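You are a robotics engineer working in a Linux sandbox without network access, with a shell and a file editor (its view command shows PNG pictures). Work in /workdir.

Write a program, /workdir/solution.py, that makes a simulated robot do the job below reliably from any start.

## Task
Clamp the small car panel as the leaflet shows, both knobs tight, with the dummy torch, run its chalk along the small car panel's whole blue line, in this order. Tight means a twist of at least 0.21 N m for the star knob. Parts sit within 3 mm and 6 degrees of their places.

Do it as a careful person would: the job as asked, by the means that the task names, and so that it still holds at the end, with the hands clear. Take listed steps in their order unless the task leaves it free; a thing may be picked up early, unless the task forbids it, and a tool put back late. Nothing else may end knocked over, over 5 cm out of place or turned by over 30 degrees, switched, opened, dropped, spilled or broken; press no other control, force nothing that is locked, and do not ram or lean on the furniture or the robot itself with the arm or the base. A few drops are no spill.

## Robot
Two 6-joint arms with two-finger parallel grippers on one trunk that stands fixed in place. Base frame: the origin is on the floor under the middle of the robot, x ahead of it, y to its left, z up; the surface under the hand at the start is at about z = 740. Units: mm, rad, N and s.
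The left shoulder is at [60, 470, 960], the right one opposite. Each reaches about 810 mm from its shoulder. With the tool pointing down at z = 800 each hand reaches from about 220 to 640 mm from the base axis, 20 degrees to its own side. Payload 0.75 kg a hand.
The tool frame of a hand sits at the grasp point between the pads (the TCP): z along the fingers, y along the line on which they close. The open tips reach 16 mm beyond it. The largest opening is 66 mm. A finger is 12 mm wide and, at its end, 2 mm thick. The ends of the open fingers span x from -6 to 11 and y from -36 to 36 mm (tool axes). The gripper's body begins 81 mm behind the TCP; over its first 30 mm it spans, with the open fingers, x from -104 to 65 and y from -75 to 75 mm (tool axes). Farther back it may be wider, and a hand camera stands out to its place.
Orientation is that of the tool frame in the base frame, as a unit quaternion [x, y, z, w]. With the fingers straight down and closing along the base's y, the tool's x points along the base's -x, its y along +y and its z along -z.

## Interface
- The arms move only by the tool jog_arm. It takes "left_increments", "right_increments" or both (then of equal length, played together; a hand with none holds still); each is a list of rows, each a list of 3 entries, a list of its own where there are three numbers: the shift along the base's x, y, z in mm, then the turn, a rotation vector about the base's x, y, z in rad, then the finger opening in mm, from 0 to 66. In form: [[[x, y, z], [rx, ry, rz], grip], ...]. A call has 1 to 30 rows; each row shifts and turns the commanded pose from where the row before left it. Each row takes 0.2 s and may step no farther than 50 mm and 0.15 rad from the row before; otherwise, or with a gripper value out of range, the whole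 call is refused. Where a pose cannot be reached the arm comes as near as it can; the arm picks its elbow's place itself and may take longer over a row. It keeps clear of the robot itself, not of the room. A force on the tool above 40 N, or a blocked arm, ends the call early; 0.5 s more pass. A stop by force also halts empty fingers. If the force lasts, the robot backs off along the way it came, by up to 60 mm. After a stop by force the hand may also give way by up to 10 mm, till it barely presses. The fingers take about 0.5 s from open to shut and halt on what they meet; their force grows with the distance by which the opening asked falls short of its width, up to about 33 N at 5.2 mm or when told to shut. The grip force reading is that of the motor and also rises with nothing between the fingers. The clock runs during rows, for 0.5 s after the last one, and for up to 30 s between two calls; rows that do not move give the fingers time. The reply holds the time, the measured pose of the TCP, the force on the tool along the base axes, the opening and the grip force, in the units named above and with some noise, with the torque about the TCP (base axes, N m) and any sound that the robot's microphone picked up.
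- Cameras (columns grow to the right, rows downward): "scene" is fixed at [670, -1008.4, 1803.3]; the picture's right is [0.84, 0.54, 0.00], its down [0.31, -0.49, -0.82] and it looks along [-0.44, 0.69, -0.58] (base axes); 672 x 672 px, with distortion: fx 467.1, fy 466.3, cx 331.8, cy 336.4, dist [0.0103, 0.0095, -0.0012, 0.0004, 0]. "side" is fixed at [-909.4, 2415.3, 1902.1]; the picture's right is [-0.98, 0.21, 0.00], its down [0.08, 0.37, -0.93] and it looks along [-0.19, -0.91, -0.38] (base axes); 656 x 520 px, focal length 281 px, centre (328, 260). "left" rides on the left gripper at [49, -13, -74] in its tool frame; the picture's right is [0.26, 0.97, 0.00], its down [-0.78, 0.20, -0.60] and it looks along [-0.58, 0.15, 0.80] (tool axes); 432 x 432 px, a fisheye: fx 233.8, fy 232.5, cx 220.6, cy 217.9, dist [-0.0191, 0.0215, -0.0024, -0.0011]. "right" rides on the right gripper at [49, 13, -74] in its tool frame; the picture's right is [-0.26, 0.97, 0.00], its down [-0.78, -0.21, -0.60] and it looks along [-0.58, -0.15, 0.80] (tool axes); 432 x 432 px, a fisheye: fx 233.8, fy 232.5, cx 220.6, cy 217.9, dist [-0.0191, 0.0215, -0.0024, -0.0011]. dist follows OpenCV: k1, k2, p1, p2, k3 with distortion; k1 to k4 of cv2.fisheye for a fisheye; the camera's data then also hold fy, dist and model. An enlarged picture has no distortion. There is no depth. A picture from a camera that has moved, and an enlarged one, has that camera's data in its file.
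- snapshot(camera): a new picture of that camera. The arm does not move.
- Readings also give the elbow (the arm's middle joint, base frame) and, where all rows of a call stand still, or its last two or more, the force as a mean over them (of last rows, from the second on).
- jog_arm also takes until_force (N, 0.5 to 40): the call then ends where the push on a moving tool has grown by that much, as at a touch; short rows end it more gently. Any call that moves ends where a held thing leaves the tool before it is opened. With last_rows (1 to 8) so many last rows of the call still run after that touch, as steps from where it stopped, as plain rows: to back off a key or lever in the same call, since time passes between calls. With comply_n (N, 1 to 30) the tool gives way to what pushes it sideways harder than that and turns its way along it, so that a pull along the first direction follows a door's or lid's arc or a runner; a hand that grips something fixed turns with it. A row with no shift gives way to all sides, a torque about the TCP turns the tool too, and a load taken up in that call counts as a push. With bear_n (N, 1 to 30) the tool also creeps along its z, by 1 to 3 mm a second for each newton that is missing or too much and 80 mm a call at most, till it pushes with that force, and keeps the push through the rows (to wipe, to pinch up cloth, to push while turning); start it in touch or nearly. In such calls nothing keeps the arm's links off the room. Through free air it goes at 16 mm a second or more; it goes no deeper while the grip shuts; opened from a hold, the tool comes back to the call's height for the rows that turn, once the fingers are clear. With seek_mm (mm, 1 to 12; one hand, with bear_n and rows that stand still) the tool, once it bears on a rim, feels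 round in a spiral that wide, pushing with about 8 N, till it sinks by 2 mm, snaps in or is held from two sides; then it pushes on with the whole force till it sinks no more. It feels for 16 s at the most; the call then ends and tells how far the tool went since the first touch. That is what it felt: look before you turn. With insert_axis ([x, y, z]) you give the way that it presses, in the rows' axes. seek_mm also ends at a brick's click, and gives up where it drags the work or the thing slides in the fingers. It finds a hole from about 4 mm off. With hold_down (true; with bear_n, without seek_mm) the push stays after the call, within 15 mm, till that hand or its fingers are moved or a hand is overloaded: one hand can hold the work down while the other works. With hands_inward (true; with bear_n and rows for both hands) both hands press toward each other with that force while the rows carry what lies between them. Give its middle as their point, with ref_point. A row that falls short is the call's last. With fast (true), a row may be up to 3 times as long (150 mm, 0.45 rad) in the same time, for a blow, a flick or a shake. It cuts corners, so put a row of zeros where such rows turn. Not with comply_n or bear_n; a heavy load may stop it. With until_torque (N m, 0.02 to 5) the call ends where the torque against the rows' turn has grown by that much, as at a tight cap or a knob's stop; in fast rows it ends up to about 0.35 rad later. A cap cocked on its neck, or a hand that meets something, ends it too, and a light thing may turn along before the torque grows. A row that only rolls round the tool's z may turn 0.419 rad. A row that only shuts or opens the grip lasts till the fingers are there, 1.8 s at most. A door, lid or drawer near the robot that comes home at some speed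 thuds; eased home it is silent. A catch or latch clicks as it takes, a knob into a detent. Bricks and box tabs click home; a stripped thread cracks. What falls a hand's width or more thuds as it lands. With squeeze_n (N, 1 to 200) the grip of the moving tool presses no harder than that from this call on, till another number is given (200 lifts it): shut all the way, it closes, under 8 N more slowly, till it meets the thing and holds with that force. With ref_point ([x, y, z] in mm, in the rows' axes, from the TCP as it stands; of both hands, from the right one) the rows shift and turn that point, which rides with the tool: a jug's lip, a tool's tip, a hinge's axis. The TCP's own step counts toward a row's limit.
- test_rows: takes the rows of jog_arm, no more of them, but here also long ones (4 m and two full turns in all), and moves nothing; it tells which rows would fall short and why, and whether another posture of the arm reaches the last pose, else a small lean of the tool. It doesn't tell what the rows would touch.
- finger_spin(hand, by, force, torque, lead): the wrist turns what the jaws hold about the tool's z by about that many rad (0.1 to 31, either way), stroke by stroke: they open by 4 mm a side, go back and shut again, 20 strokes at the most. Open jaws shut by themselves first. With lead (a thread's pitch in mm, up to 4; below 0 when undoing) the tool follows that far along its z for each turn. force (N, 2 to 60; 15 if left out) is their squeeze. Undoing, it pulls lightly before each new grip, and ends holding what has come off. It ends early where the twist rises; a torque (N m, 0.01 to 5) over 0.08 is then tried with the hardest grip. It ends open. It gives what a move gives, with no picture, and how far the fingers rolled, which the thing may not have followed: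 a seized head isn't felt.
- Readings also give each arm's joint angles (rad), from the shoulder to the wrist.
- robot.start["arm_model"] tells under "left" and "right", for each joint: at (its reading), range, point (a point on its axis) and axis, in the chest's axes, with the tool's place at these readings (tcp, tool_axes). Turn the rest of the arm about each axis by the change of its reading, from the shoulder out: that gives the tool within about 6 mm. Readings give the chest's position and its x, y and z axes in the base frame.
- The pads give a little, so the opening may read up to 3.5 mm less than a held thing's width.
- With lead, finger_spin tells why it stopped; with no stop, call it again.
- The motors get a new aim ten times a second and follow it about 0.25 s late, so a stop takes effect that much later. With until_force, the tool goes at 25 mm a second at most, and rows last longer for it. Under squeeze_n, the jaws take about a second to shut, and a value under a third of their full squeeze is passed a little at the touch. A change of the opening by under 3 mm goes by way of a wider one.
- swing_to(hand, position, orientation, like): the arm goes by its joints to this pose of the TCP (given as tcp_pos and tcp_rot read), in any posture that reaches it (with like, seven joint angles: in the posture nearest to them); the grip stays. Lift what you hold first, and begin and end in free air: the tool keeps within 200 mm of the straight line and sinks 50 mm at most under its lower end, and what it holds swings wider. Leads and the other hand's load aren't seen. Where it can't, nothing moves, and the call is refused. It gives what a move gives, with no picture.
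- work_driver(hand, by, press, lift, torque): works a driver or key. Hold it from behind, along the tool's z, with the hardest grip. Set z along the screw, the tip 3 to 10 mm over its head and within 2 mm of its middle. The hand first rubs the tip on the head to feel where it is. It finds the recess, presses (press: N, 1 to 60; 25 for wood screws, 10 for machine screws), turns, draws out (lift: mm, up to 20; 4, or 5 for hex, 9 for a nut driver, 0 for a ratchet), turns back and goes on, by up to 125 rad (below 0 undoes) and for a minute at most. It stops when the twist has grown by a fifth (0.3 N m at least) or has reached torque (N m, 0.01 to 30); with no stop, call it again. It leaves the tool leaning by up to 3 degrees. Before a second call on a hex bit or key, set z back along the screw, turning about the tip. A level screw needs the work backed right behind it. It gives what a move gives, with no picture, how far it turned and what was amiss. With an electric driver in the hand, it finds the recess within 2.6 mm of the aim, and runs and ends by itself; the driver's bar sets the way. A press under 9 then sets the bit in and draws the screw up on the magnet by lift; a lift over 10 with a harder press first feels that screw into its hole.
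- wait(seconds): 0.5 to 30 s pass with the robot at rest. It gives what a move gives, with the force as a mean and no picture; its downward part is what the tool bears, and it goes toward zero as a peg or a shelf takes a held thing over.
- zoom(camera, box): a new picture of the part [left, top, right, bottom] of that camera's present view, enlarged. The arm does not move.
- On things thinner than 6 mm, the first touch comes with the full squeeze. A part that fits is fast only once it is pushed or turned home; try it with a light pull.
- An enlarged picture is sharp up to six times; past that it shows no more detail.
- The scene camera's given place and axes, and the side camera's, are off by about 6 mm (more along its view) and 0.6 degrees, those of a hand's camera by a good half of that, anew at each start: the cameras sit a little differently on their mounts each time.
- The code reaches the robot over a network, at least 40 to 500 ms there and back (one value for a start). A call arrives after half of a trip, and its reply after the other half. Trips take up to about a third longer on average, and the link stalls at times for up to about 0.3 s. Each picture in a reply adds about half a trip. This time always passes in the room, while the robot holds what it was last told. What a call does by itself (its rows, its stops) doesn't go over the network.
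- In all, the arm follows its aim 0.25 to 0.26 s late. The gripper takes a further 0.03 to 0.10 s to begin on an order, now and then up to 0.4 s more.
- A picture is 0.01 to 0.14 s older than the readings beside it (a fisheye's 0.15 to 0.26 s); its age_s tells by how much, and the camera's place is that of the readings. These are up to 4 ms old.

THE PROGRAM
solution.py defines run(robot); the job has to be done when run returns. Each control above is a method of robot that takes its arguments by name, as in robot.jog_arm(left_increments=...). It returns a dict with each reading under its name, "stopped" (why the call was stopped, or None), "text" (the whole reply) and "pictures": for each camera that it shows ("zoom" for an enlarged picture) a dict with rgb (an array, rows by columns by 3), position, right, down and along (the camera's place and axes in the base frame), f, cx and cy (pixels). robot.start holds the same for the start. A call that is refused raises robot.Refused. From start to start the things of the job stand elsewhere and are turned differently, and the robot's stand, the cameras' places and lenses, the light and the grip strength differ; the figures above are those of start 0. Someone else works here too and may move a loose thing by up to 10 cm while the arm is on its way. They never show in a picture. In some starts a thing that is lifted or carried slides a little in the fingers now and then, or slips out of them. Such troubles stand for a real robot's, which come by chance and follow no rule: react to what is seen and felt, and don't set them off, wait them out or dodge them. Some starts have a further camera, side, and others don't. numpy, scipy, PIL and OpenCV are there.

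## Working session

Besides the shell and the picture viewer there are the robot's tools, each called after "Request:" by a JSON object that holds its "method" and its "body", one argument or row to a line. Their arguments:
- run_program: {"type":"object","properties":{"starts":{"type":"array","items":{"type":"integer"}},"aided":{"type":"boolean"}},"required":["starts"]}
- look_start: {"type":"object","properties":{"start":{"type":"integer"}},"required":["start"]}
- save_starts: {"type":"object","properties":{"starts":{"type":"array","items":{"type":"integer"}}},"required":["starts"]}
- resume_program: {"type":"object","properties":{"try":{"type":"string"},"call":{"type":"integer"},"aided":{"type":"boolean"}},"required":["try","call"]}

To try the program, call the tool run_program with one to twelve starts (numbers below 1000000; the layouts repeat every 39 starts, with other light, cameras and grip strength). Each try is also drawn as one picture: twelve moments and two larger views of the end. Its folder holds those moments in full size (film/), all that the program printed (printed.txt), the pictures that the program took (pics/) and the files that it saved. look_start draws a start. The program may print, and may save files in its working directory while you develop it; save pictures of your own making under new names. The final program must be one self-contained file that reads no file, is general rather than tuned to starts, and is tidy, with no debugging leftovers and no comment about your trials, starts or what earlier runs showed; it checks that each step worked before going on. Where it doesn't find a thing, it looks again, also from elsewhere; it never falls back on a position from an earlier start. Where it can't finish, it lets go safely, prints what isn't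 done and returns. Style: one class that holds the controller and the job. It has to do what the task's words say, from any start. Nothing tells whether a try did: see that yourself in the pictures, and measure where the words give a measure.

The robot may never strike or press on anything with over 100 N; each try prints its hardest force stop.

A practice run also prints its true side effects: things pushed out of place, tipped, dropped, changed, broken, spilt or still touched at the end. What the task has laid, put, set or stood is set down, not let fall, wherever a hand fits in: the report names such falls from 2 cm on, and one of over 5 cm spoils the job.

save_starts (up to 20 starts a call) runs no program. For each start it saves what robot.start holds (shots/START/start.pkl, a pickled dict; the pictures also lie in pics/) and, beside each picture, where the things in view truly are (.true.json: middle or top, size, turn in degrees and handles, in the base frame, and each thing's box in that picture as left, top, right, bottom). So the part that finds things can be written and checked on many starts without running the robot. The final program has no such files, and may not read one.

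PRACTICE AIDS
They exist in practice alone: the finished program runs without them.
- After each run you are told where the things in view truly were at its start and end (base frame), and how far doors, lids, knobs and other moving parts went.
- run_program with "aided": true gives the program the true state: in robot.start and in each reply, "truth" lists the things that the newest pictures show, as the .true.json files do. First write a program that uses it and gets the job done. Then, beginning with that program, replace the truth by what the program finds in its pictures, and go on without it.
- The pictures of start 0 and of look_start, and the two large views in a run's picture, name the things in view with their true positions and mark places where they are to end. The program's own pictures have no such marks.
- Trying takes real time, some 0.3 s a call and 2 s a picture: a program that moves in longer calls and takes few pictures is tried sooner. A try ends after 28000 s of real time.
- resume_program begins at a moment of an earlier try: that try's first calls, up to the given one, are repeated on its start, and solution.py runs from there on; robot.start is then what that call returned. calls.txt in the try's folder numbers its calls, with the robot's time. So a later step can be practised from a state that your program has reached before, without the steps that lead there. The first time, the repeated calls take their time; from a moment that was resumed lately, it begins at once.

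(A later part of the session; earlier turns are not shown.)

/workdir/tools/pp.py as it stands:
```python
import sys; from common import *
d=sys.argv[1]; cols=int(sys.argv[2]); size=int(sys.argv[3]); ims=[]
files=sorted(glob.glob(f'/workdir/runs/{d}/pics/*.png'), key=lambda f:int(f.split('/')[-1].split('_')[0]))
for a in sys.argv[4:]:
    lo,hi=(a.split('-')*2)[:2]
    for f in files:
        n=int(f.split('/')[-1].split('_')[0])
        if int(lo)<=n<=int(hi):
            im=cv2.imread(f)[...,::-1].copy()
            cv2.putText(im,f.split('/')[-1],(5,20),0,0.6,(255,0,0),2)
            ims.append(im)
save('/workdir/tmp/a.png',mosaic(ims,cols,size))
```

View /workdir/tmp/a.png

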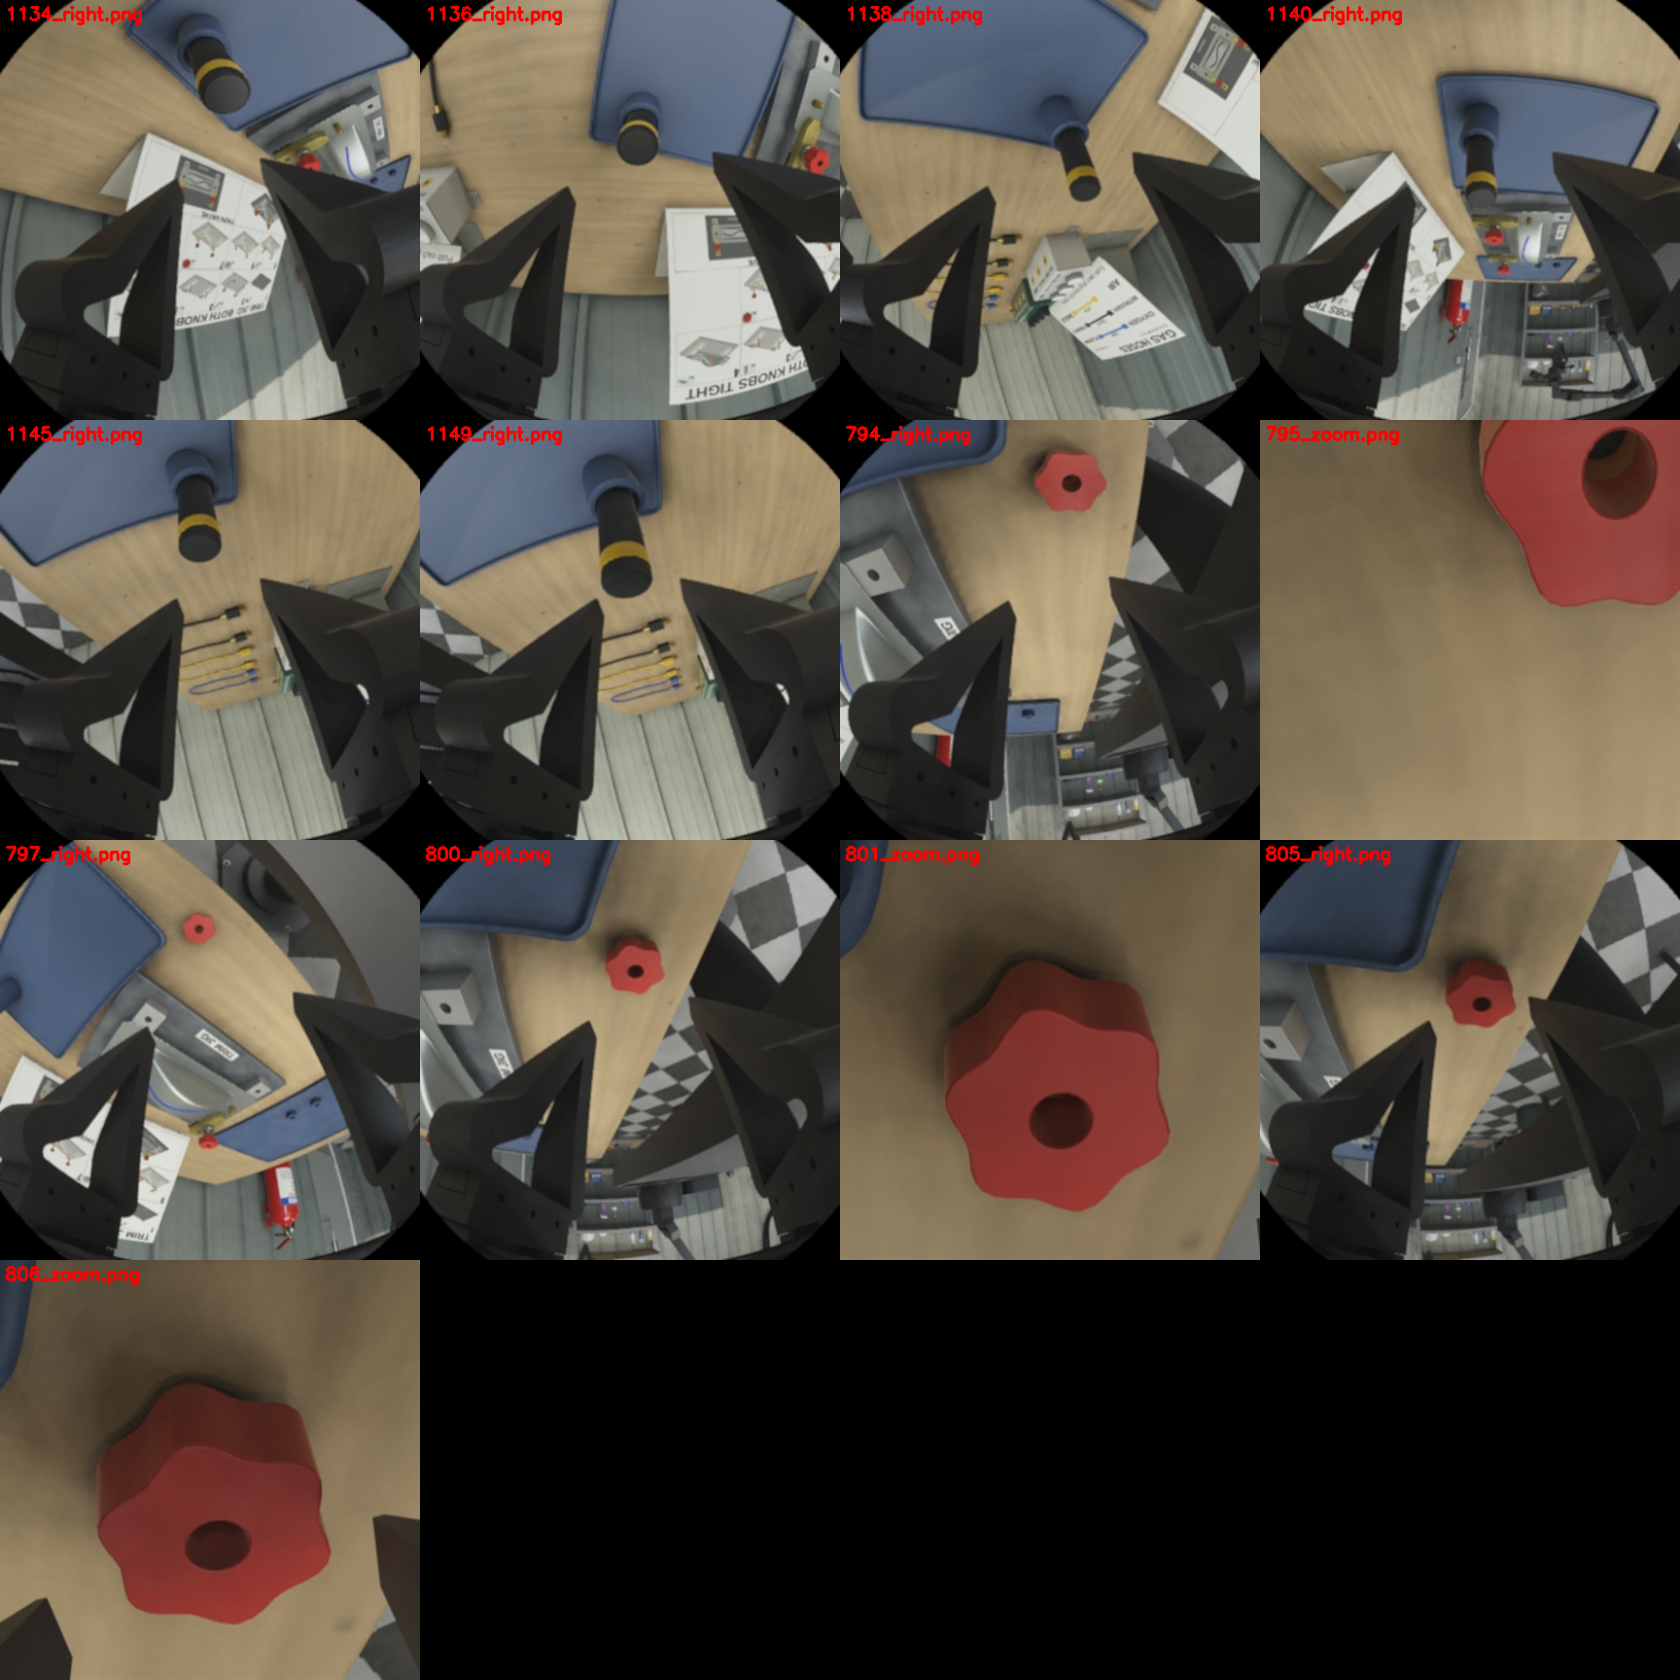

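```bash
cd /workdir; ls runs/046_start35/pics | grep png | grep -v zoom | sort -n | awk -F_ '$1>380 && $1<800' | tr '\n' ' '; cd tools; sed -i 's/if int(lo)<=n<=int(hi):/if int(lo)<=n<=int(hi) and not (os.environ.get("NZ") and "zoom" in f):/; 1s/^/import os\n/' pp.py; NZ=1 python3 pp.py 046_start35 6 300 480-750
```

```text
381_left.png 391_left.png 396_left.png 399_left.png 405_right.png 411_right.png 419_right.png 423_right.png 437_left.png 445_left.png 453_left.png 458_left.png 464_right.png 477_right.png 481_right.png 487_right.png 495_right.png 497_right.png 513_left.png 518_left.png 526_left.png 529_left.png 543_left.png 553_left.png 556_left.png 561_right.png 567_right.png 576_right.png 578_right.png 590_right.png 600_right.png 603_right.png 607_right.png 614_right.png 621_right.png 625_right.png 627_right.png 630_right.png 633_right.png 639_right.png 646_right.png 648_right.png 663_left.png 669_left.png 676_left.png 679_left.png 693_left.png 700_left.png 703_left.png 709_right.png 715_right.png 722_right.png 725_right.png 738_right.png 745_right.png 748_right.png 754_left.png 759_left.png 767_left.png 769_left.png 783_left.png 785_left.png 788_left.png 794_right.png 797_right.png 
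```

View /workdir/tmp/a.png

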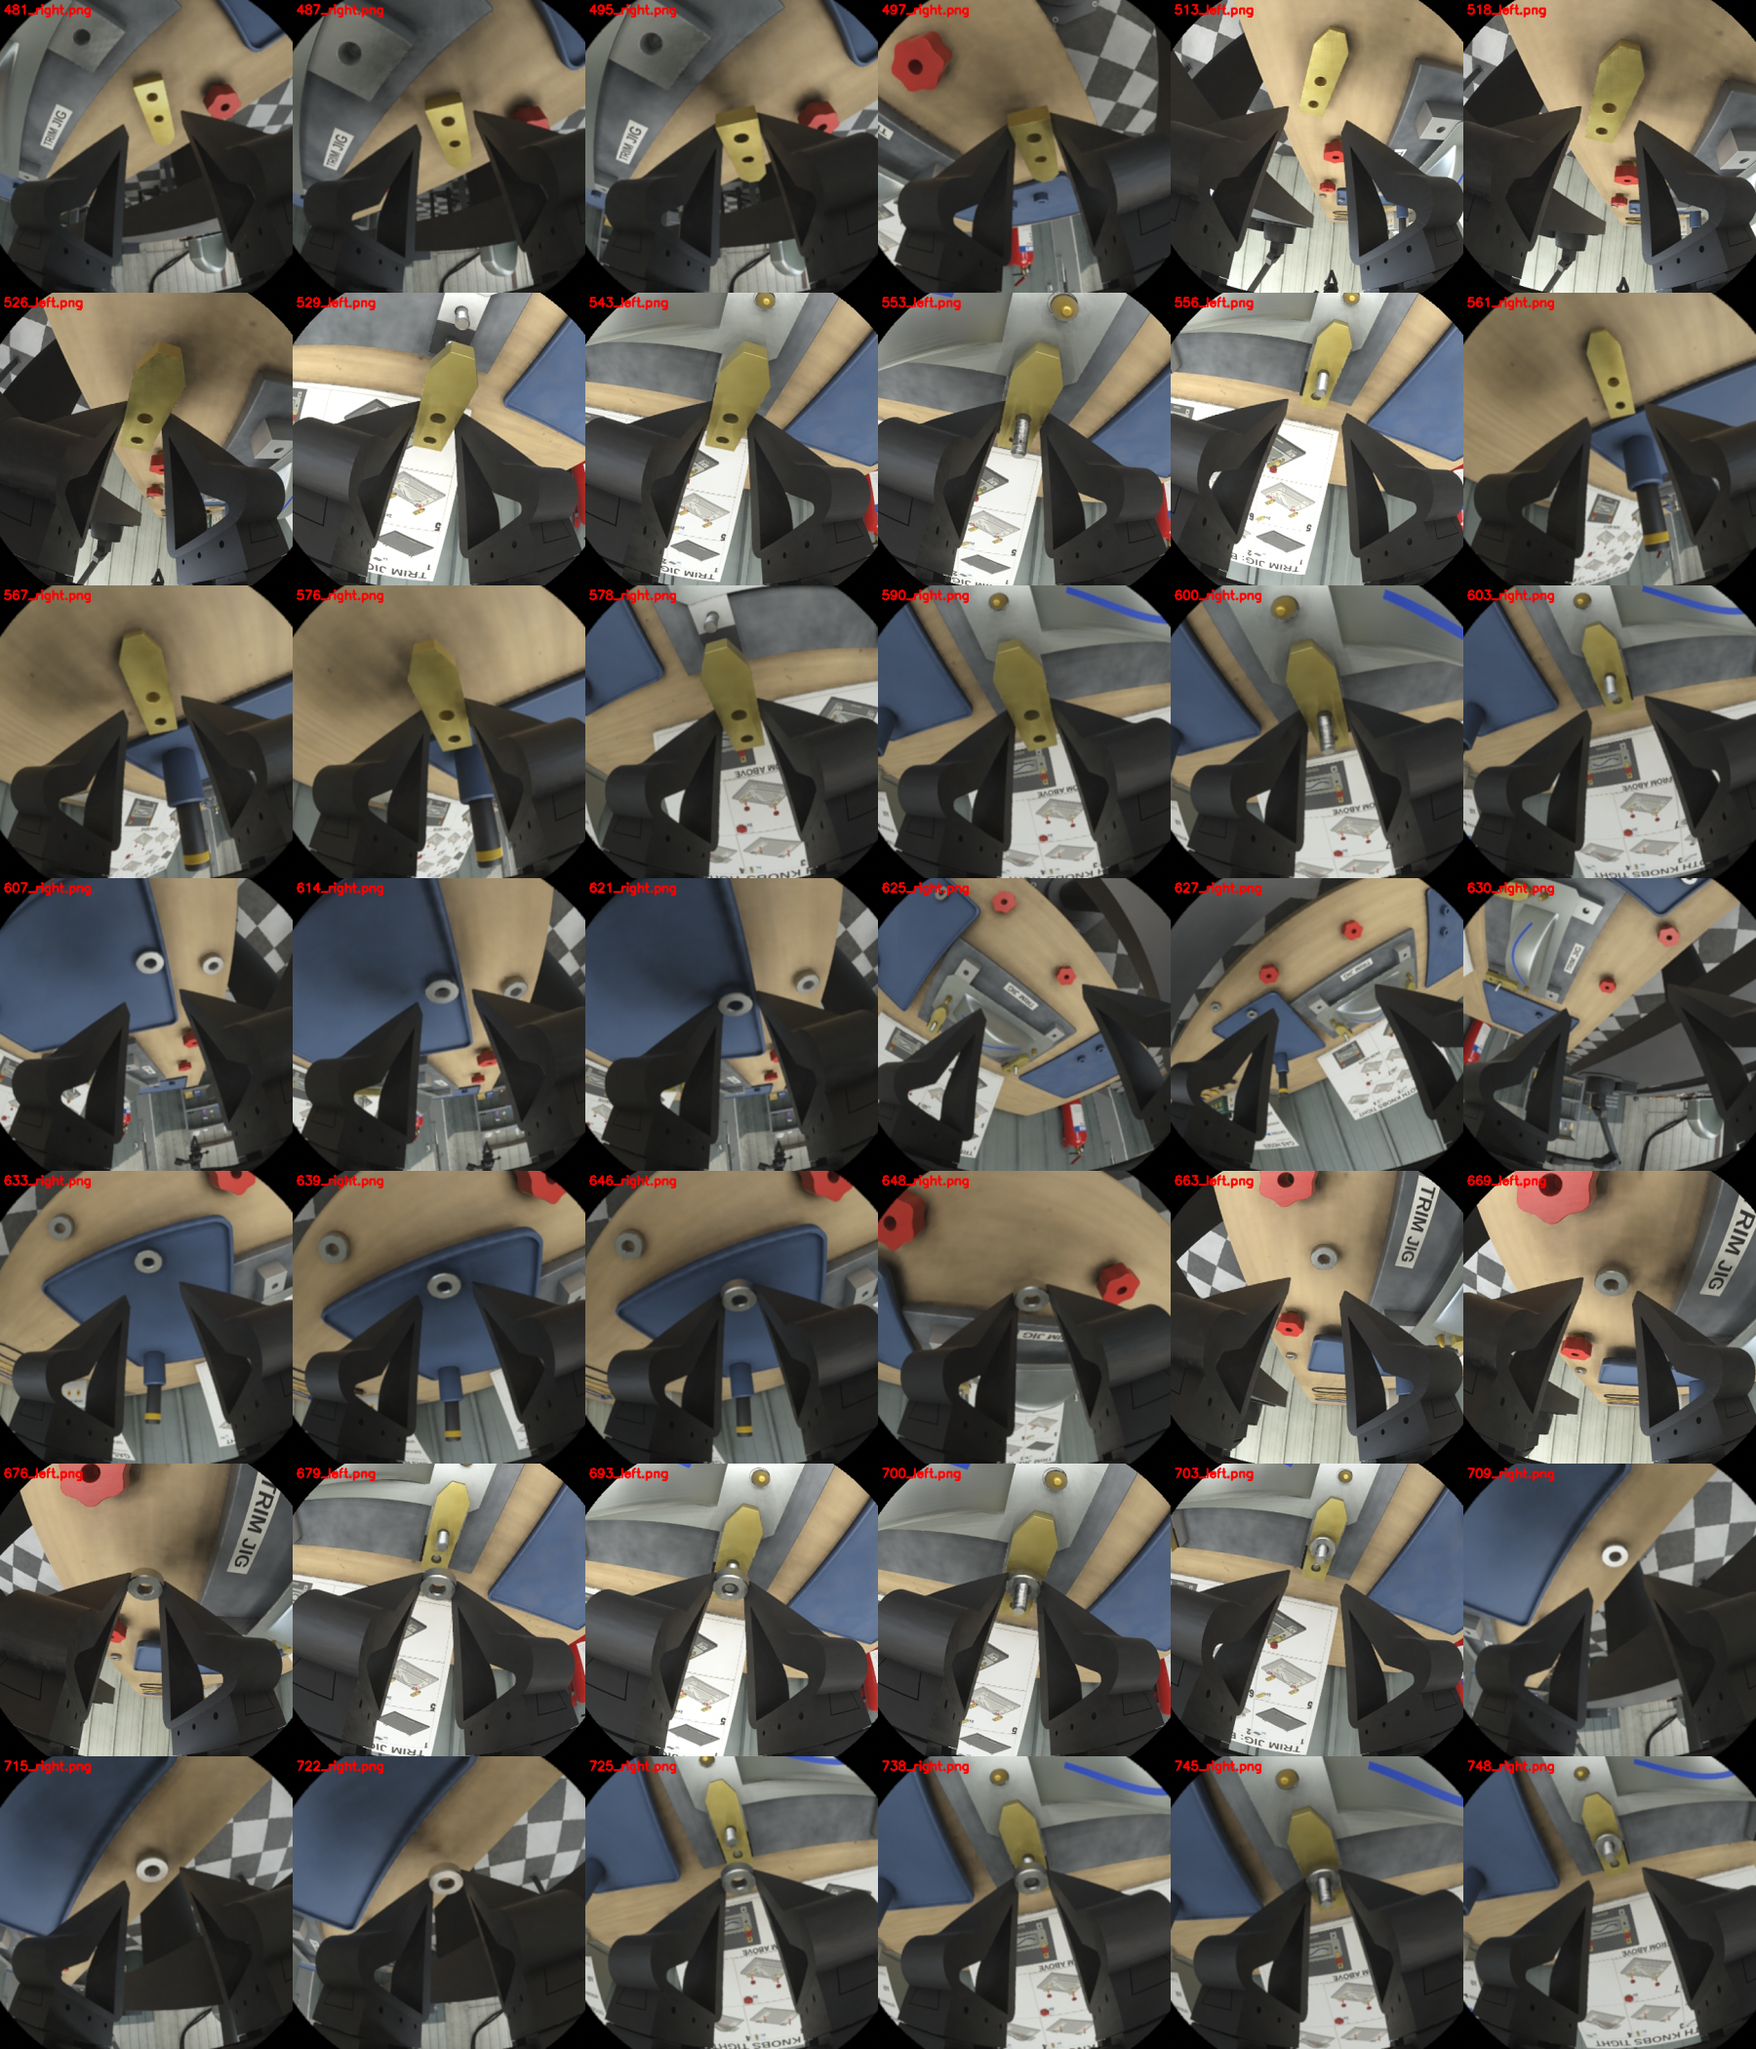

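```bash
cd /workdir; wc -l src/*; cat src/8_plan*
```

```text
   212 src/1_geom.py
   317 src/2_shapes.py
   153 src/3_vision.py
   132 src/4_maps.py
   130 src/5_motion.py
    84 src/6_calib.py
   209 src/7_find.py
   190 src/8_plan.py
   583 src/90_hands.py
    80 src/92_knob.py
    97 src/93_chalk.py
    40 src/94_work.py
  2227 total
    # ------------------------------------------------------------ planning

    @staticmethod
    def hand(arm):
        """Balls that cover a hand and what it holds."""
        if arm.held is None:
            return hand_balls(arm.grip)
        form = SHAPES[arm.held.kind]
        points = apply(arm.in_hand, np.vstack([form.edges[::10, 0], form.corners[::3]]))
        return np.vstack([hand_balls(HOLDS[arm.held.kind].width), np.c_[points, np.zeros(len(points))]])

    def gaps(self, arm, tools, balls, floor, ignored=None):
        """For tool poses, the arm's least gap to each known solid, to the beam, and to what rises above a floor."""
        points = np.concatenate([apply(tools, balls[:, :3]), forearm_points(arm, tools)], -2)
        radii = np.r_[balls[:, 3], 45, 45, 45]
        gaps = [(distance_to(form, pose, points) - radii).min(-1) for form, pose in self.solids(ignored)]
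        levels = self.table + TERRACES
        terrace = np.hypot(self.room[cell_of(points)], np.maximum(points[..., 2:] - levels, 0)) - radii[:, None]
        terrace = np.where(levels > np.reshape(floor, (-1, 1)) + 2.5, terrace.min(-2), 99)
        beam = norm(np.maximum((points - arm.shoulder)[..., ::2] - BEAM, 0), axis=-1) - radii
        return np.array(gaps + [beam.min(-1), terrace.min(-1)])

    def effort(self, arm, thing, poses, holds, rise, play=None, shut=False):
        """The cost of holding a thing at each pose in each way, tipped within a play, and of rising from there."""
        tools = poses[..., None, :, :] @ holds
        floor = np.broadcast_to(self.ground[cell_of(poses[..., :2, 3])][..., None], tools.shape[:-2])
        balls = hand_balls(0 if shut else gape(thing.kind))
        cost = np.where(tools[..., Z, Z] < -0.42, (tools[..., Z, X] + 0.3) ** 2 + 4 * tools[..., Z, Y] ** 2, np.inf)
        for tool in self.failures:
            cost += 3.0 * (norm((tools - tool) * [1, 1, 1, 0.02], axis=(-1, -2)) < 0.6)
        fine = np.isfinite(cost)
        if play is not None and fine.any():
            eased = tipped(arm, tools[fine], PINCH[:3, 3], play, REACH - 4)
            swings = Rotation.from_matrix((eased @ inv(tools[fine]))[:, :3, :3]).as_rotvec()
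            cost[fine] += 4 * norm(swings @ inv(play).T, axis=1) ** 2
            tools[fine] = eased
        cost[fine] += (strain(arm, tools[fine]) + strain(arm, shift(z=rise) @ tools[fine])) / 2
        fine = np.isfinite(cost)
        lowest = (apply(tools[fine], balls[:, :3])[..., Z] - balls[:, 3]).min(-1) - floor[fine]
        gaps = np.min([self.gaps(arm, shift(z=z) @ tools[fine], balls, floor[fine], thing) for z in (0, 20)], 0)
        cost[fine] += np.where(gaps < -12, np.inf, (np.maximum(5 - gaps, 0) / 3) ** 2 + 30 * (gaps < -5)).sum(0)
        cost[fine] += np.where(lowest < -1.5, np.inf, 2 * np.maximum(1 - lowest, 0))
        return cost

    def delivery(self, thing, targets, holds):
        """For each arm, the cost of putting a thing at each target with each hold."""
        seat = SEATS[thing.kind]
        play = self.jig[:3, :3] * seat.tip
        return 2 * np.array([self.effort(arm, thing, targets, holds, seat.entry + 12, play) for arm in self.arms])

    def stopover(self, thing, stops, holds, costs):
        """For each arm, the costs of its cheapest holds plus those of using them at some free places."""
        totals = np.full((2, *stops.shape[:2], len(holds)), np.inf)
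        for arm, total, cost in zip(self.arms, totals, costs):
            some = np.argsort(cost)[:min(np.isfinite(cost).sum(), 45)]
            total[..., some] = self.effort(arm, thing, stops, holds[some], 30) + cost[some]
        return totals + self.brink(stops[..., None, :2, 3])

    def brink(self, points):
        """The cost of leaving a thing at points near the bench's edge."""
        return (np.maximum(60 - depth(self.bench)[cell_of(points)], 0) / 20) ** 4

    def onward(self, thing, stops, targets):
        """The cost of bringing a thing from each of some free places to one of its targets."""
        (holds,), (extra,) = grips(thing.kind, False)
        return self.stopover(thing, stops, holds, self.delivery(thing, targets, holds).min(1) + extra).min((0, 2, 3))

    def plan(self, thing, targets, slanting=False):
        """Choose the arm, the hold and the goal for a thing: a target, or a free place on the way to one."""
        ways, extra = grips(thing.kind, slanting)
        holds, ways = ways[0], spins(thing.kind)[:, None, None] @ ways
        takes = np.array([self.effort(arm, thing, settled(thing), ways.reshape(-1, 4, 4), 30) for arm in self.arms])
        takes = (takes.reshape(2, -1, *extra.shape) + extra).reshape(2, -1, len(holds))
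        gives = self.delivery(thing, targets, holds)
        totals, goals = takes.min(1)[:, None] + gives, targets
        for number in {thing.stance, PARTS[thing.kind].stances[thing.stance].better} - {None}:
            if totals.min() <= takes.min() + gives.min() + RELAY_COST:
                break
            stops = self.free_places(thing, number)
            onward = self.onward(thing, stops, targets)[:, None, None] + RELAY_COST
            relayed = self.stopover(thing, stops, holds, takes.min(1)) + onward
            totals = np.concatenate([totals, relayed.reshape(2, -1, len(holds))], 1)
            goals = np.concatenate([goals, stops.reshape(-1, 4, 4)])
        if totals.min() > gives.min() + 6 and HOLDS[thing.kind].slant and not slanting:
            return self.plan(thing, targets, True)
        side, goal, hold = np.unravel_index(totals.argmin(), totals.shape)
        spin, way = np.unravel_index(takes[side, :, hold].argmin(), ways.shape[:2])
        return Bag(cost=totals.min(), cramp=takes.min(), thing=thing, arm=self.arms[side], take=ways[spin, way, hold],
                   hold=ways[spin, 0, hold], goal=goals[goal] @ holds[hold] @ inv(ways[spin, 0, hold]),
                   direct=goal < len(targets))

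    def foresee(self, thing, seat):
        """The job as it will stand if a part is the last of its kind to be mounted, and goes to a given seat."""
        later, kinds = copy(self), MOUNTED[:MOUNTED.index(thing.kind) + 1]
        later.things = [one for one in self.things if one is thing or one.seat is not None or one.kind not in kinds]
        later.things += [self.new_thing(kind, self.jig @ other, other) for kind in kinds
                         for other in self.free_seats(kind) if not np.array_equal(other, seat)]
        return later

    def pairing(self, thing, seat):
        """The targets and the cost for a part bound for a seat. If that is far, it may go on swung aside."""
        kind, later = thing.kind, self.foresee(thing, seat)
        pair = Bag(thing=thing, seat=seat, later=later, targets=self.jig @ seat @ spins(kind), perch=0)
        pair.cost = min(later.plan(thing, pair.targets).cost, 999)
        for swing, bother in SWINGS if kind in IN_LINE else ():
            targets = self.jig @ seat @ hanging(kind, perch(kind), [-swing, swing])
            cost = bother + later.plan(thing, targets).cost if bother < pair.cost else np.inf
            if cost < pair.cost:
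                pair.cost, pair.targets, pair.perch = cost, targets, perch(kind)
        return pair

    def assign(self, kind):
        """Pair the loose parts of a kind with the free seats at the least cost. The hardest pair comes first."""
        pairs = [self.pairing(thing, seat)
                 for thing in self.known(kind) if thing.seat is None for seat in self.free_seats(kind)]
        best = min(zip(pairs, pairs[::-1]), key=lambda both: both[0].cost + both[1].cost)
        return sorted(best, key=lambda pair: -pair.cost)[:len(pairs)]

    def elbow_room(self, thing, points):
        """How far points on the ground lie from the nearest rise, stud or other thing."""
        studs = [(Bag(corners=corners), self.jig) for corners in SHAPES['jig'].hulls[1:]]
        clear = (self.heights == self.ground) & ~self.footprints(self.solids(thing)[1:] + studs, 4)
        cells, terrace = cell_of(points), np.searchsorted(self.table + TERRACES, points[..., Z] + 2.5)
        return np.minimum(self.room[(*cells, terrace)], depth(clear)[cells])

    def free_places(self, thing, number, least=10):
        """Flat places with some room round them for a thing in a stance; for each, the poses that hold alike."""
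        way = PARTS[thing.kind].stances[number]
        turns = spins(thing.kind)[::12 if abs(way.rest[Z, Z]) < 0.9 else HOLDS[thing.kind].spins // 13 + 1]
        x, y, yaw = grid(np.arange(280, 660, 10), np.arange(-420, 420, 14), around(18)[:max(18 // len(turns), 1)])
        places = shift(x, y, self.ground[cell_of(np.c_[x, y])]) @ turn(Z, yaw)
        half = np.abs(apply(way.rest, SHAPES[thing.kind].corners)).max(0)
        area = np.column_stack(grid(*(np.linspace(-side, side, int(side / 7) + 2) for side in half[:2]), [0]))
        flat = depth(cv2.morphologyEx(self.ground, cv2.MORPH_GRADIENT, np.ones((3, 3))) == 0)
        margin = np.minimum(self.elbow_room(thing, apply(places, area)), flat[cell_of(apply(places, area / 2))]).min(1)
        margin = np.minimum(margin, depth(self.bench)[cell_of(np.c_[x, y])] - 24)
        order = np.argsort(-margin)[:(margin > least).sum()]
        zones = np.c_[x // 70, y // 70, yaw][order]
        return places[order][np.unique(zones, axis=0, return_index=True)[1], None] @ way.rest @ turns

    def way_out(self, thing):
        """The shift that rights a thing lying on its side, or else gives the fingers the most room round it."""
        if PARTS[thing.kind].stances[thing.stance].better is None:
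            return thing.pose[:3, Z] * [-30, -30, 0]
        moves = level(circle(0, 0, 28, 12), 0)
        poses = shift(*moves.T) @ settled(thing)
        ways = (spins(thing.kind)[:, None] @ grips(thing.kind, False)[0]).reshape(-1, 4, 4)
        cramps = np.min([self.effort(arm, thing, poses, ways, 30) for arm in self.arms], (0, 2))
        floor = self.ground[cell_of(self.middle(thing))]
        body = level(apply(thing.pose, SHAPES[thing.kind].edges[::4, 0])[:, :2], floor)
        room = np.minimum(self.elbow_room(thing, body + np.linspace(moves / 4, moves, 4)[:, :, None]), 25).mean((0, 2))
        return moves[np.argmin(np.minimum(cramps, 40) - 2 * room + 4 * self.brink(self.middle(thing) + moves))]

    def plan_poke(self, thing, start, end):
        """The arm and the pose with which shut fingertips go best between two points, with a thing in view."""
        yaw, tilt, roll = grid(around(24), np.arange(0, 1.1, 0.1), around(8))
        ways = turn(Z, yaw) @ turn(Y, np.pi - tilt) @ turn(Z, roll) @ inv(PINCH)
        costs = np.array([np.maximum(self.effort(arm, None, shift(*start), ways, 30, shut=True),
                                     self.effort(arm, thing, shift(*end), ways, 30, shut=True))
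                          for arm in self.arms]) + 2 * tilt ** 2
        costs += 1.5 - 1.5 * np.tanh(ways[:, :2, X] @ (self.middle(thing) - start)[:2] / 25)
        side, way = np.unravel_index(costs.argmin(), costs.shape)
        return Bag(cost=costs.min(), arm=self.arms[side], pose=shift(*start) @ ways[way], move=end - start)

    def route(self, arm, goal):
        """Joint readings that lead to a pose, as low as may be, over whatever stands between."""
        if self.room is None:
            return [motor_joints(arm, goal)]
        start = self.tool(arm)
        balls = self.hand(arm)
        options = []
        for inward, height in zip(*grid((0, 100, 200), np.arange(30, 330, 25))):
            corners = [shift(z=max(self.table + height - pose[Z, 3], least)) @ pose
                       for pose, least in ((start, 0), (goal, 12))]
            corners = [within_reach(arm, pose, max(min(norm(wrist(arm, pose)), REACH + 3) - inward, 260))
                       for pose in corners]
            joints = inverse(arm, np.array([start, *corners, goal]))
            marks = np.concatenate([forward(arm, np.linspace(a, b, count))
                                    for a, b, count in zip(joints, joints[1:], (10, 50, 10))])
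            gaps = self.gaps(arm, marks, balls, self.table - 5).min(0)
            travelled = np.r_[0, norm(np.diff(apply(marks, balls[:, :3])[..., :2], axis=0), axis=2).max(1).cumsum()]
            wanted = np.minimum(gaps[0] - 2 + 0.2 * travelled, gaps[-1] - 2 + 0.2 * (travelled[-1] - travelled))
            lack = max((np.minimum(wanted, 25) - gaps).max(), 0)
            options.append((lack + 0.02 * (height + inward), [*corners, goal]))
            if lack == 0:
                break
        best = min(options, key=lambda option: option[0])
        self.trace('route', round(best[0], 1), len(options), *[p[:3, 3].round() for p in best[1]])  #DBG
        return [motor_joints(arm, pose) for pose in best[1]]
```

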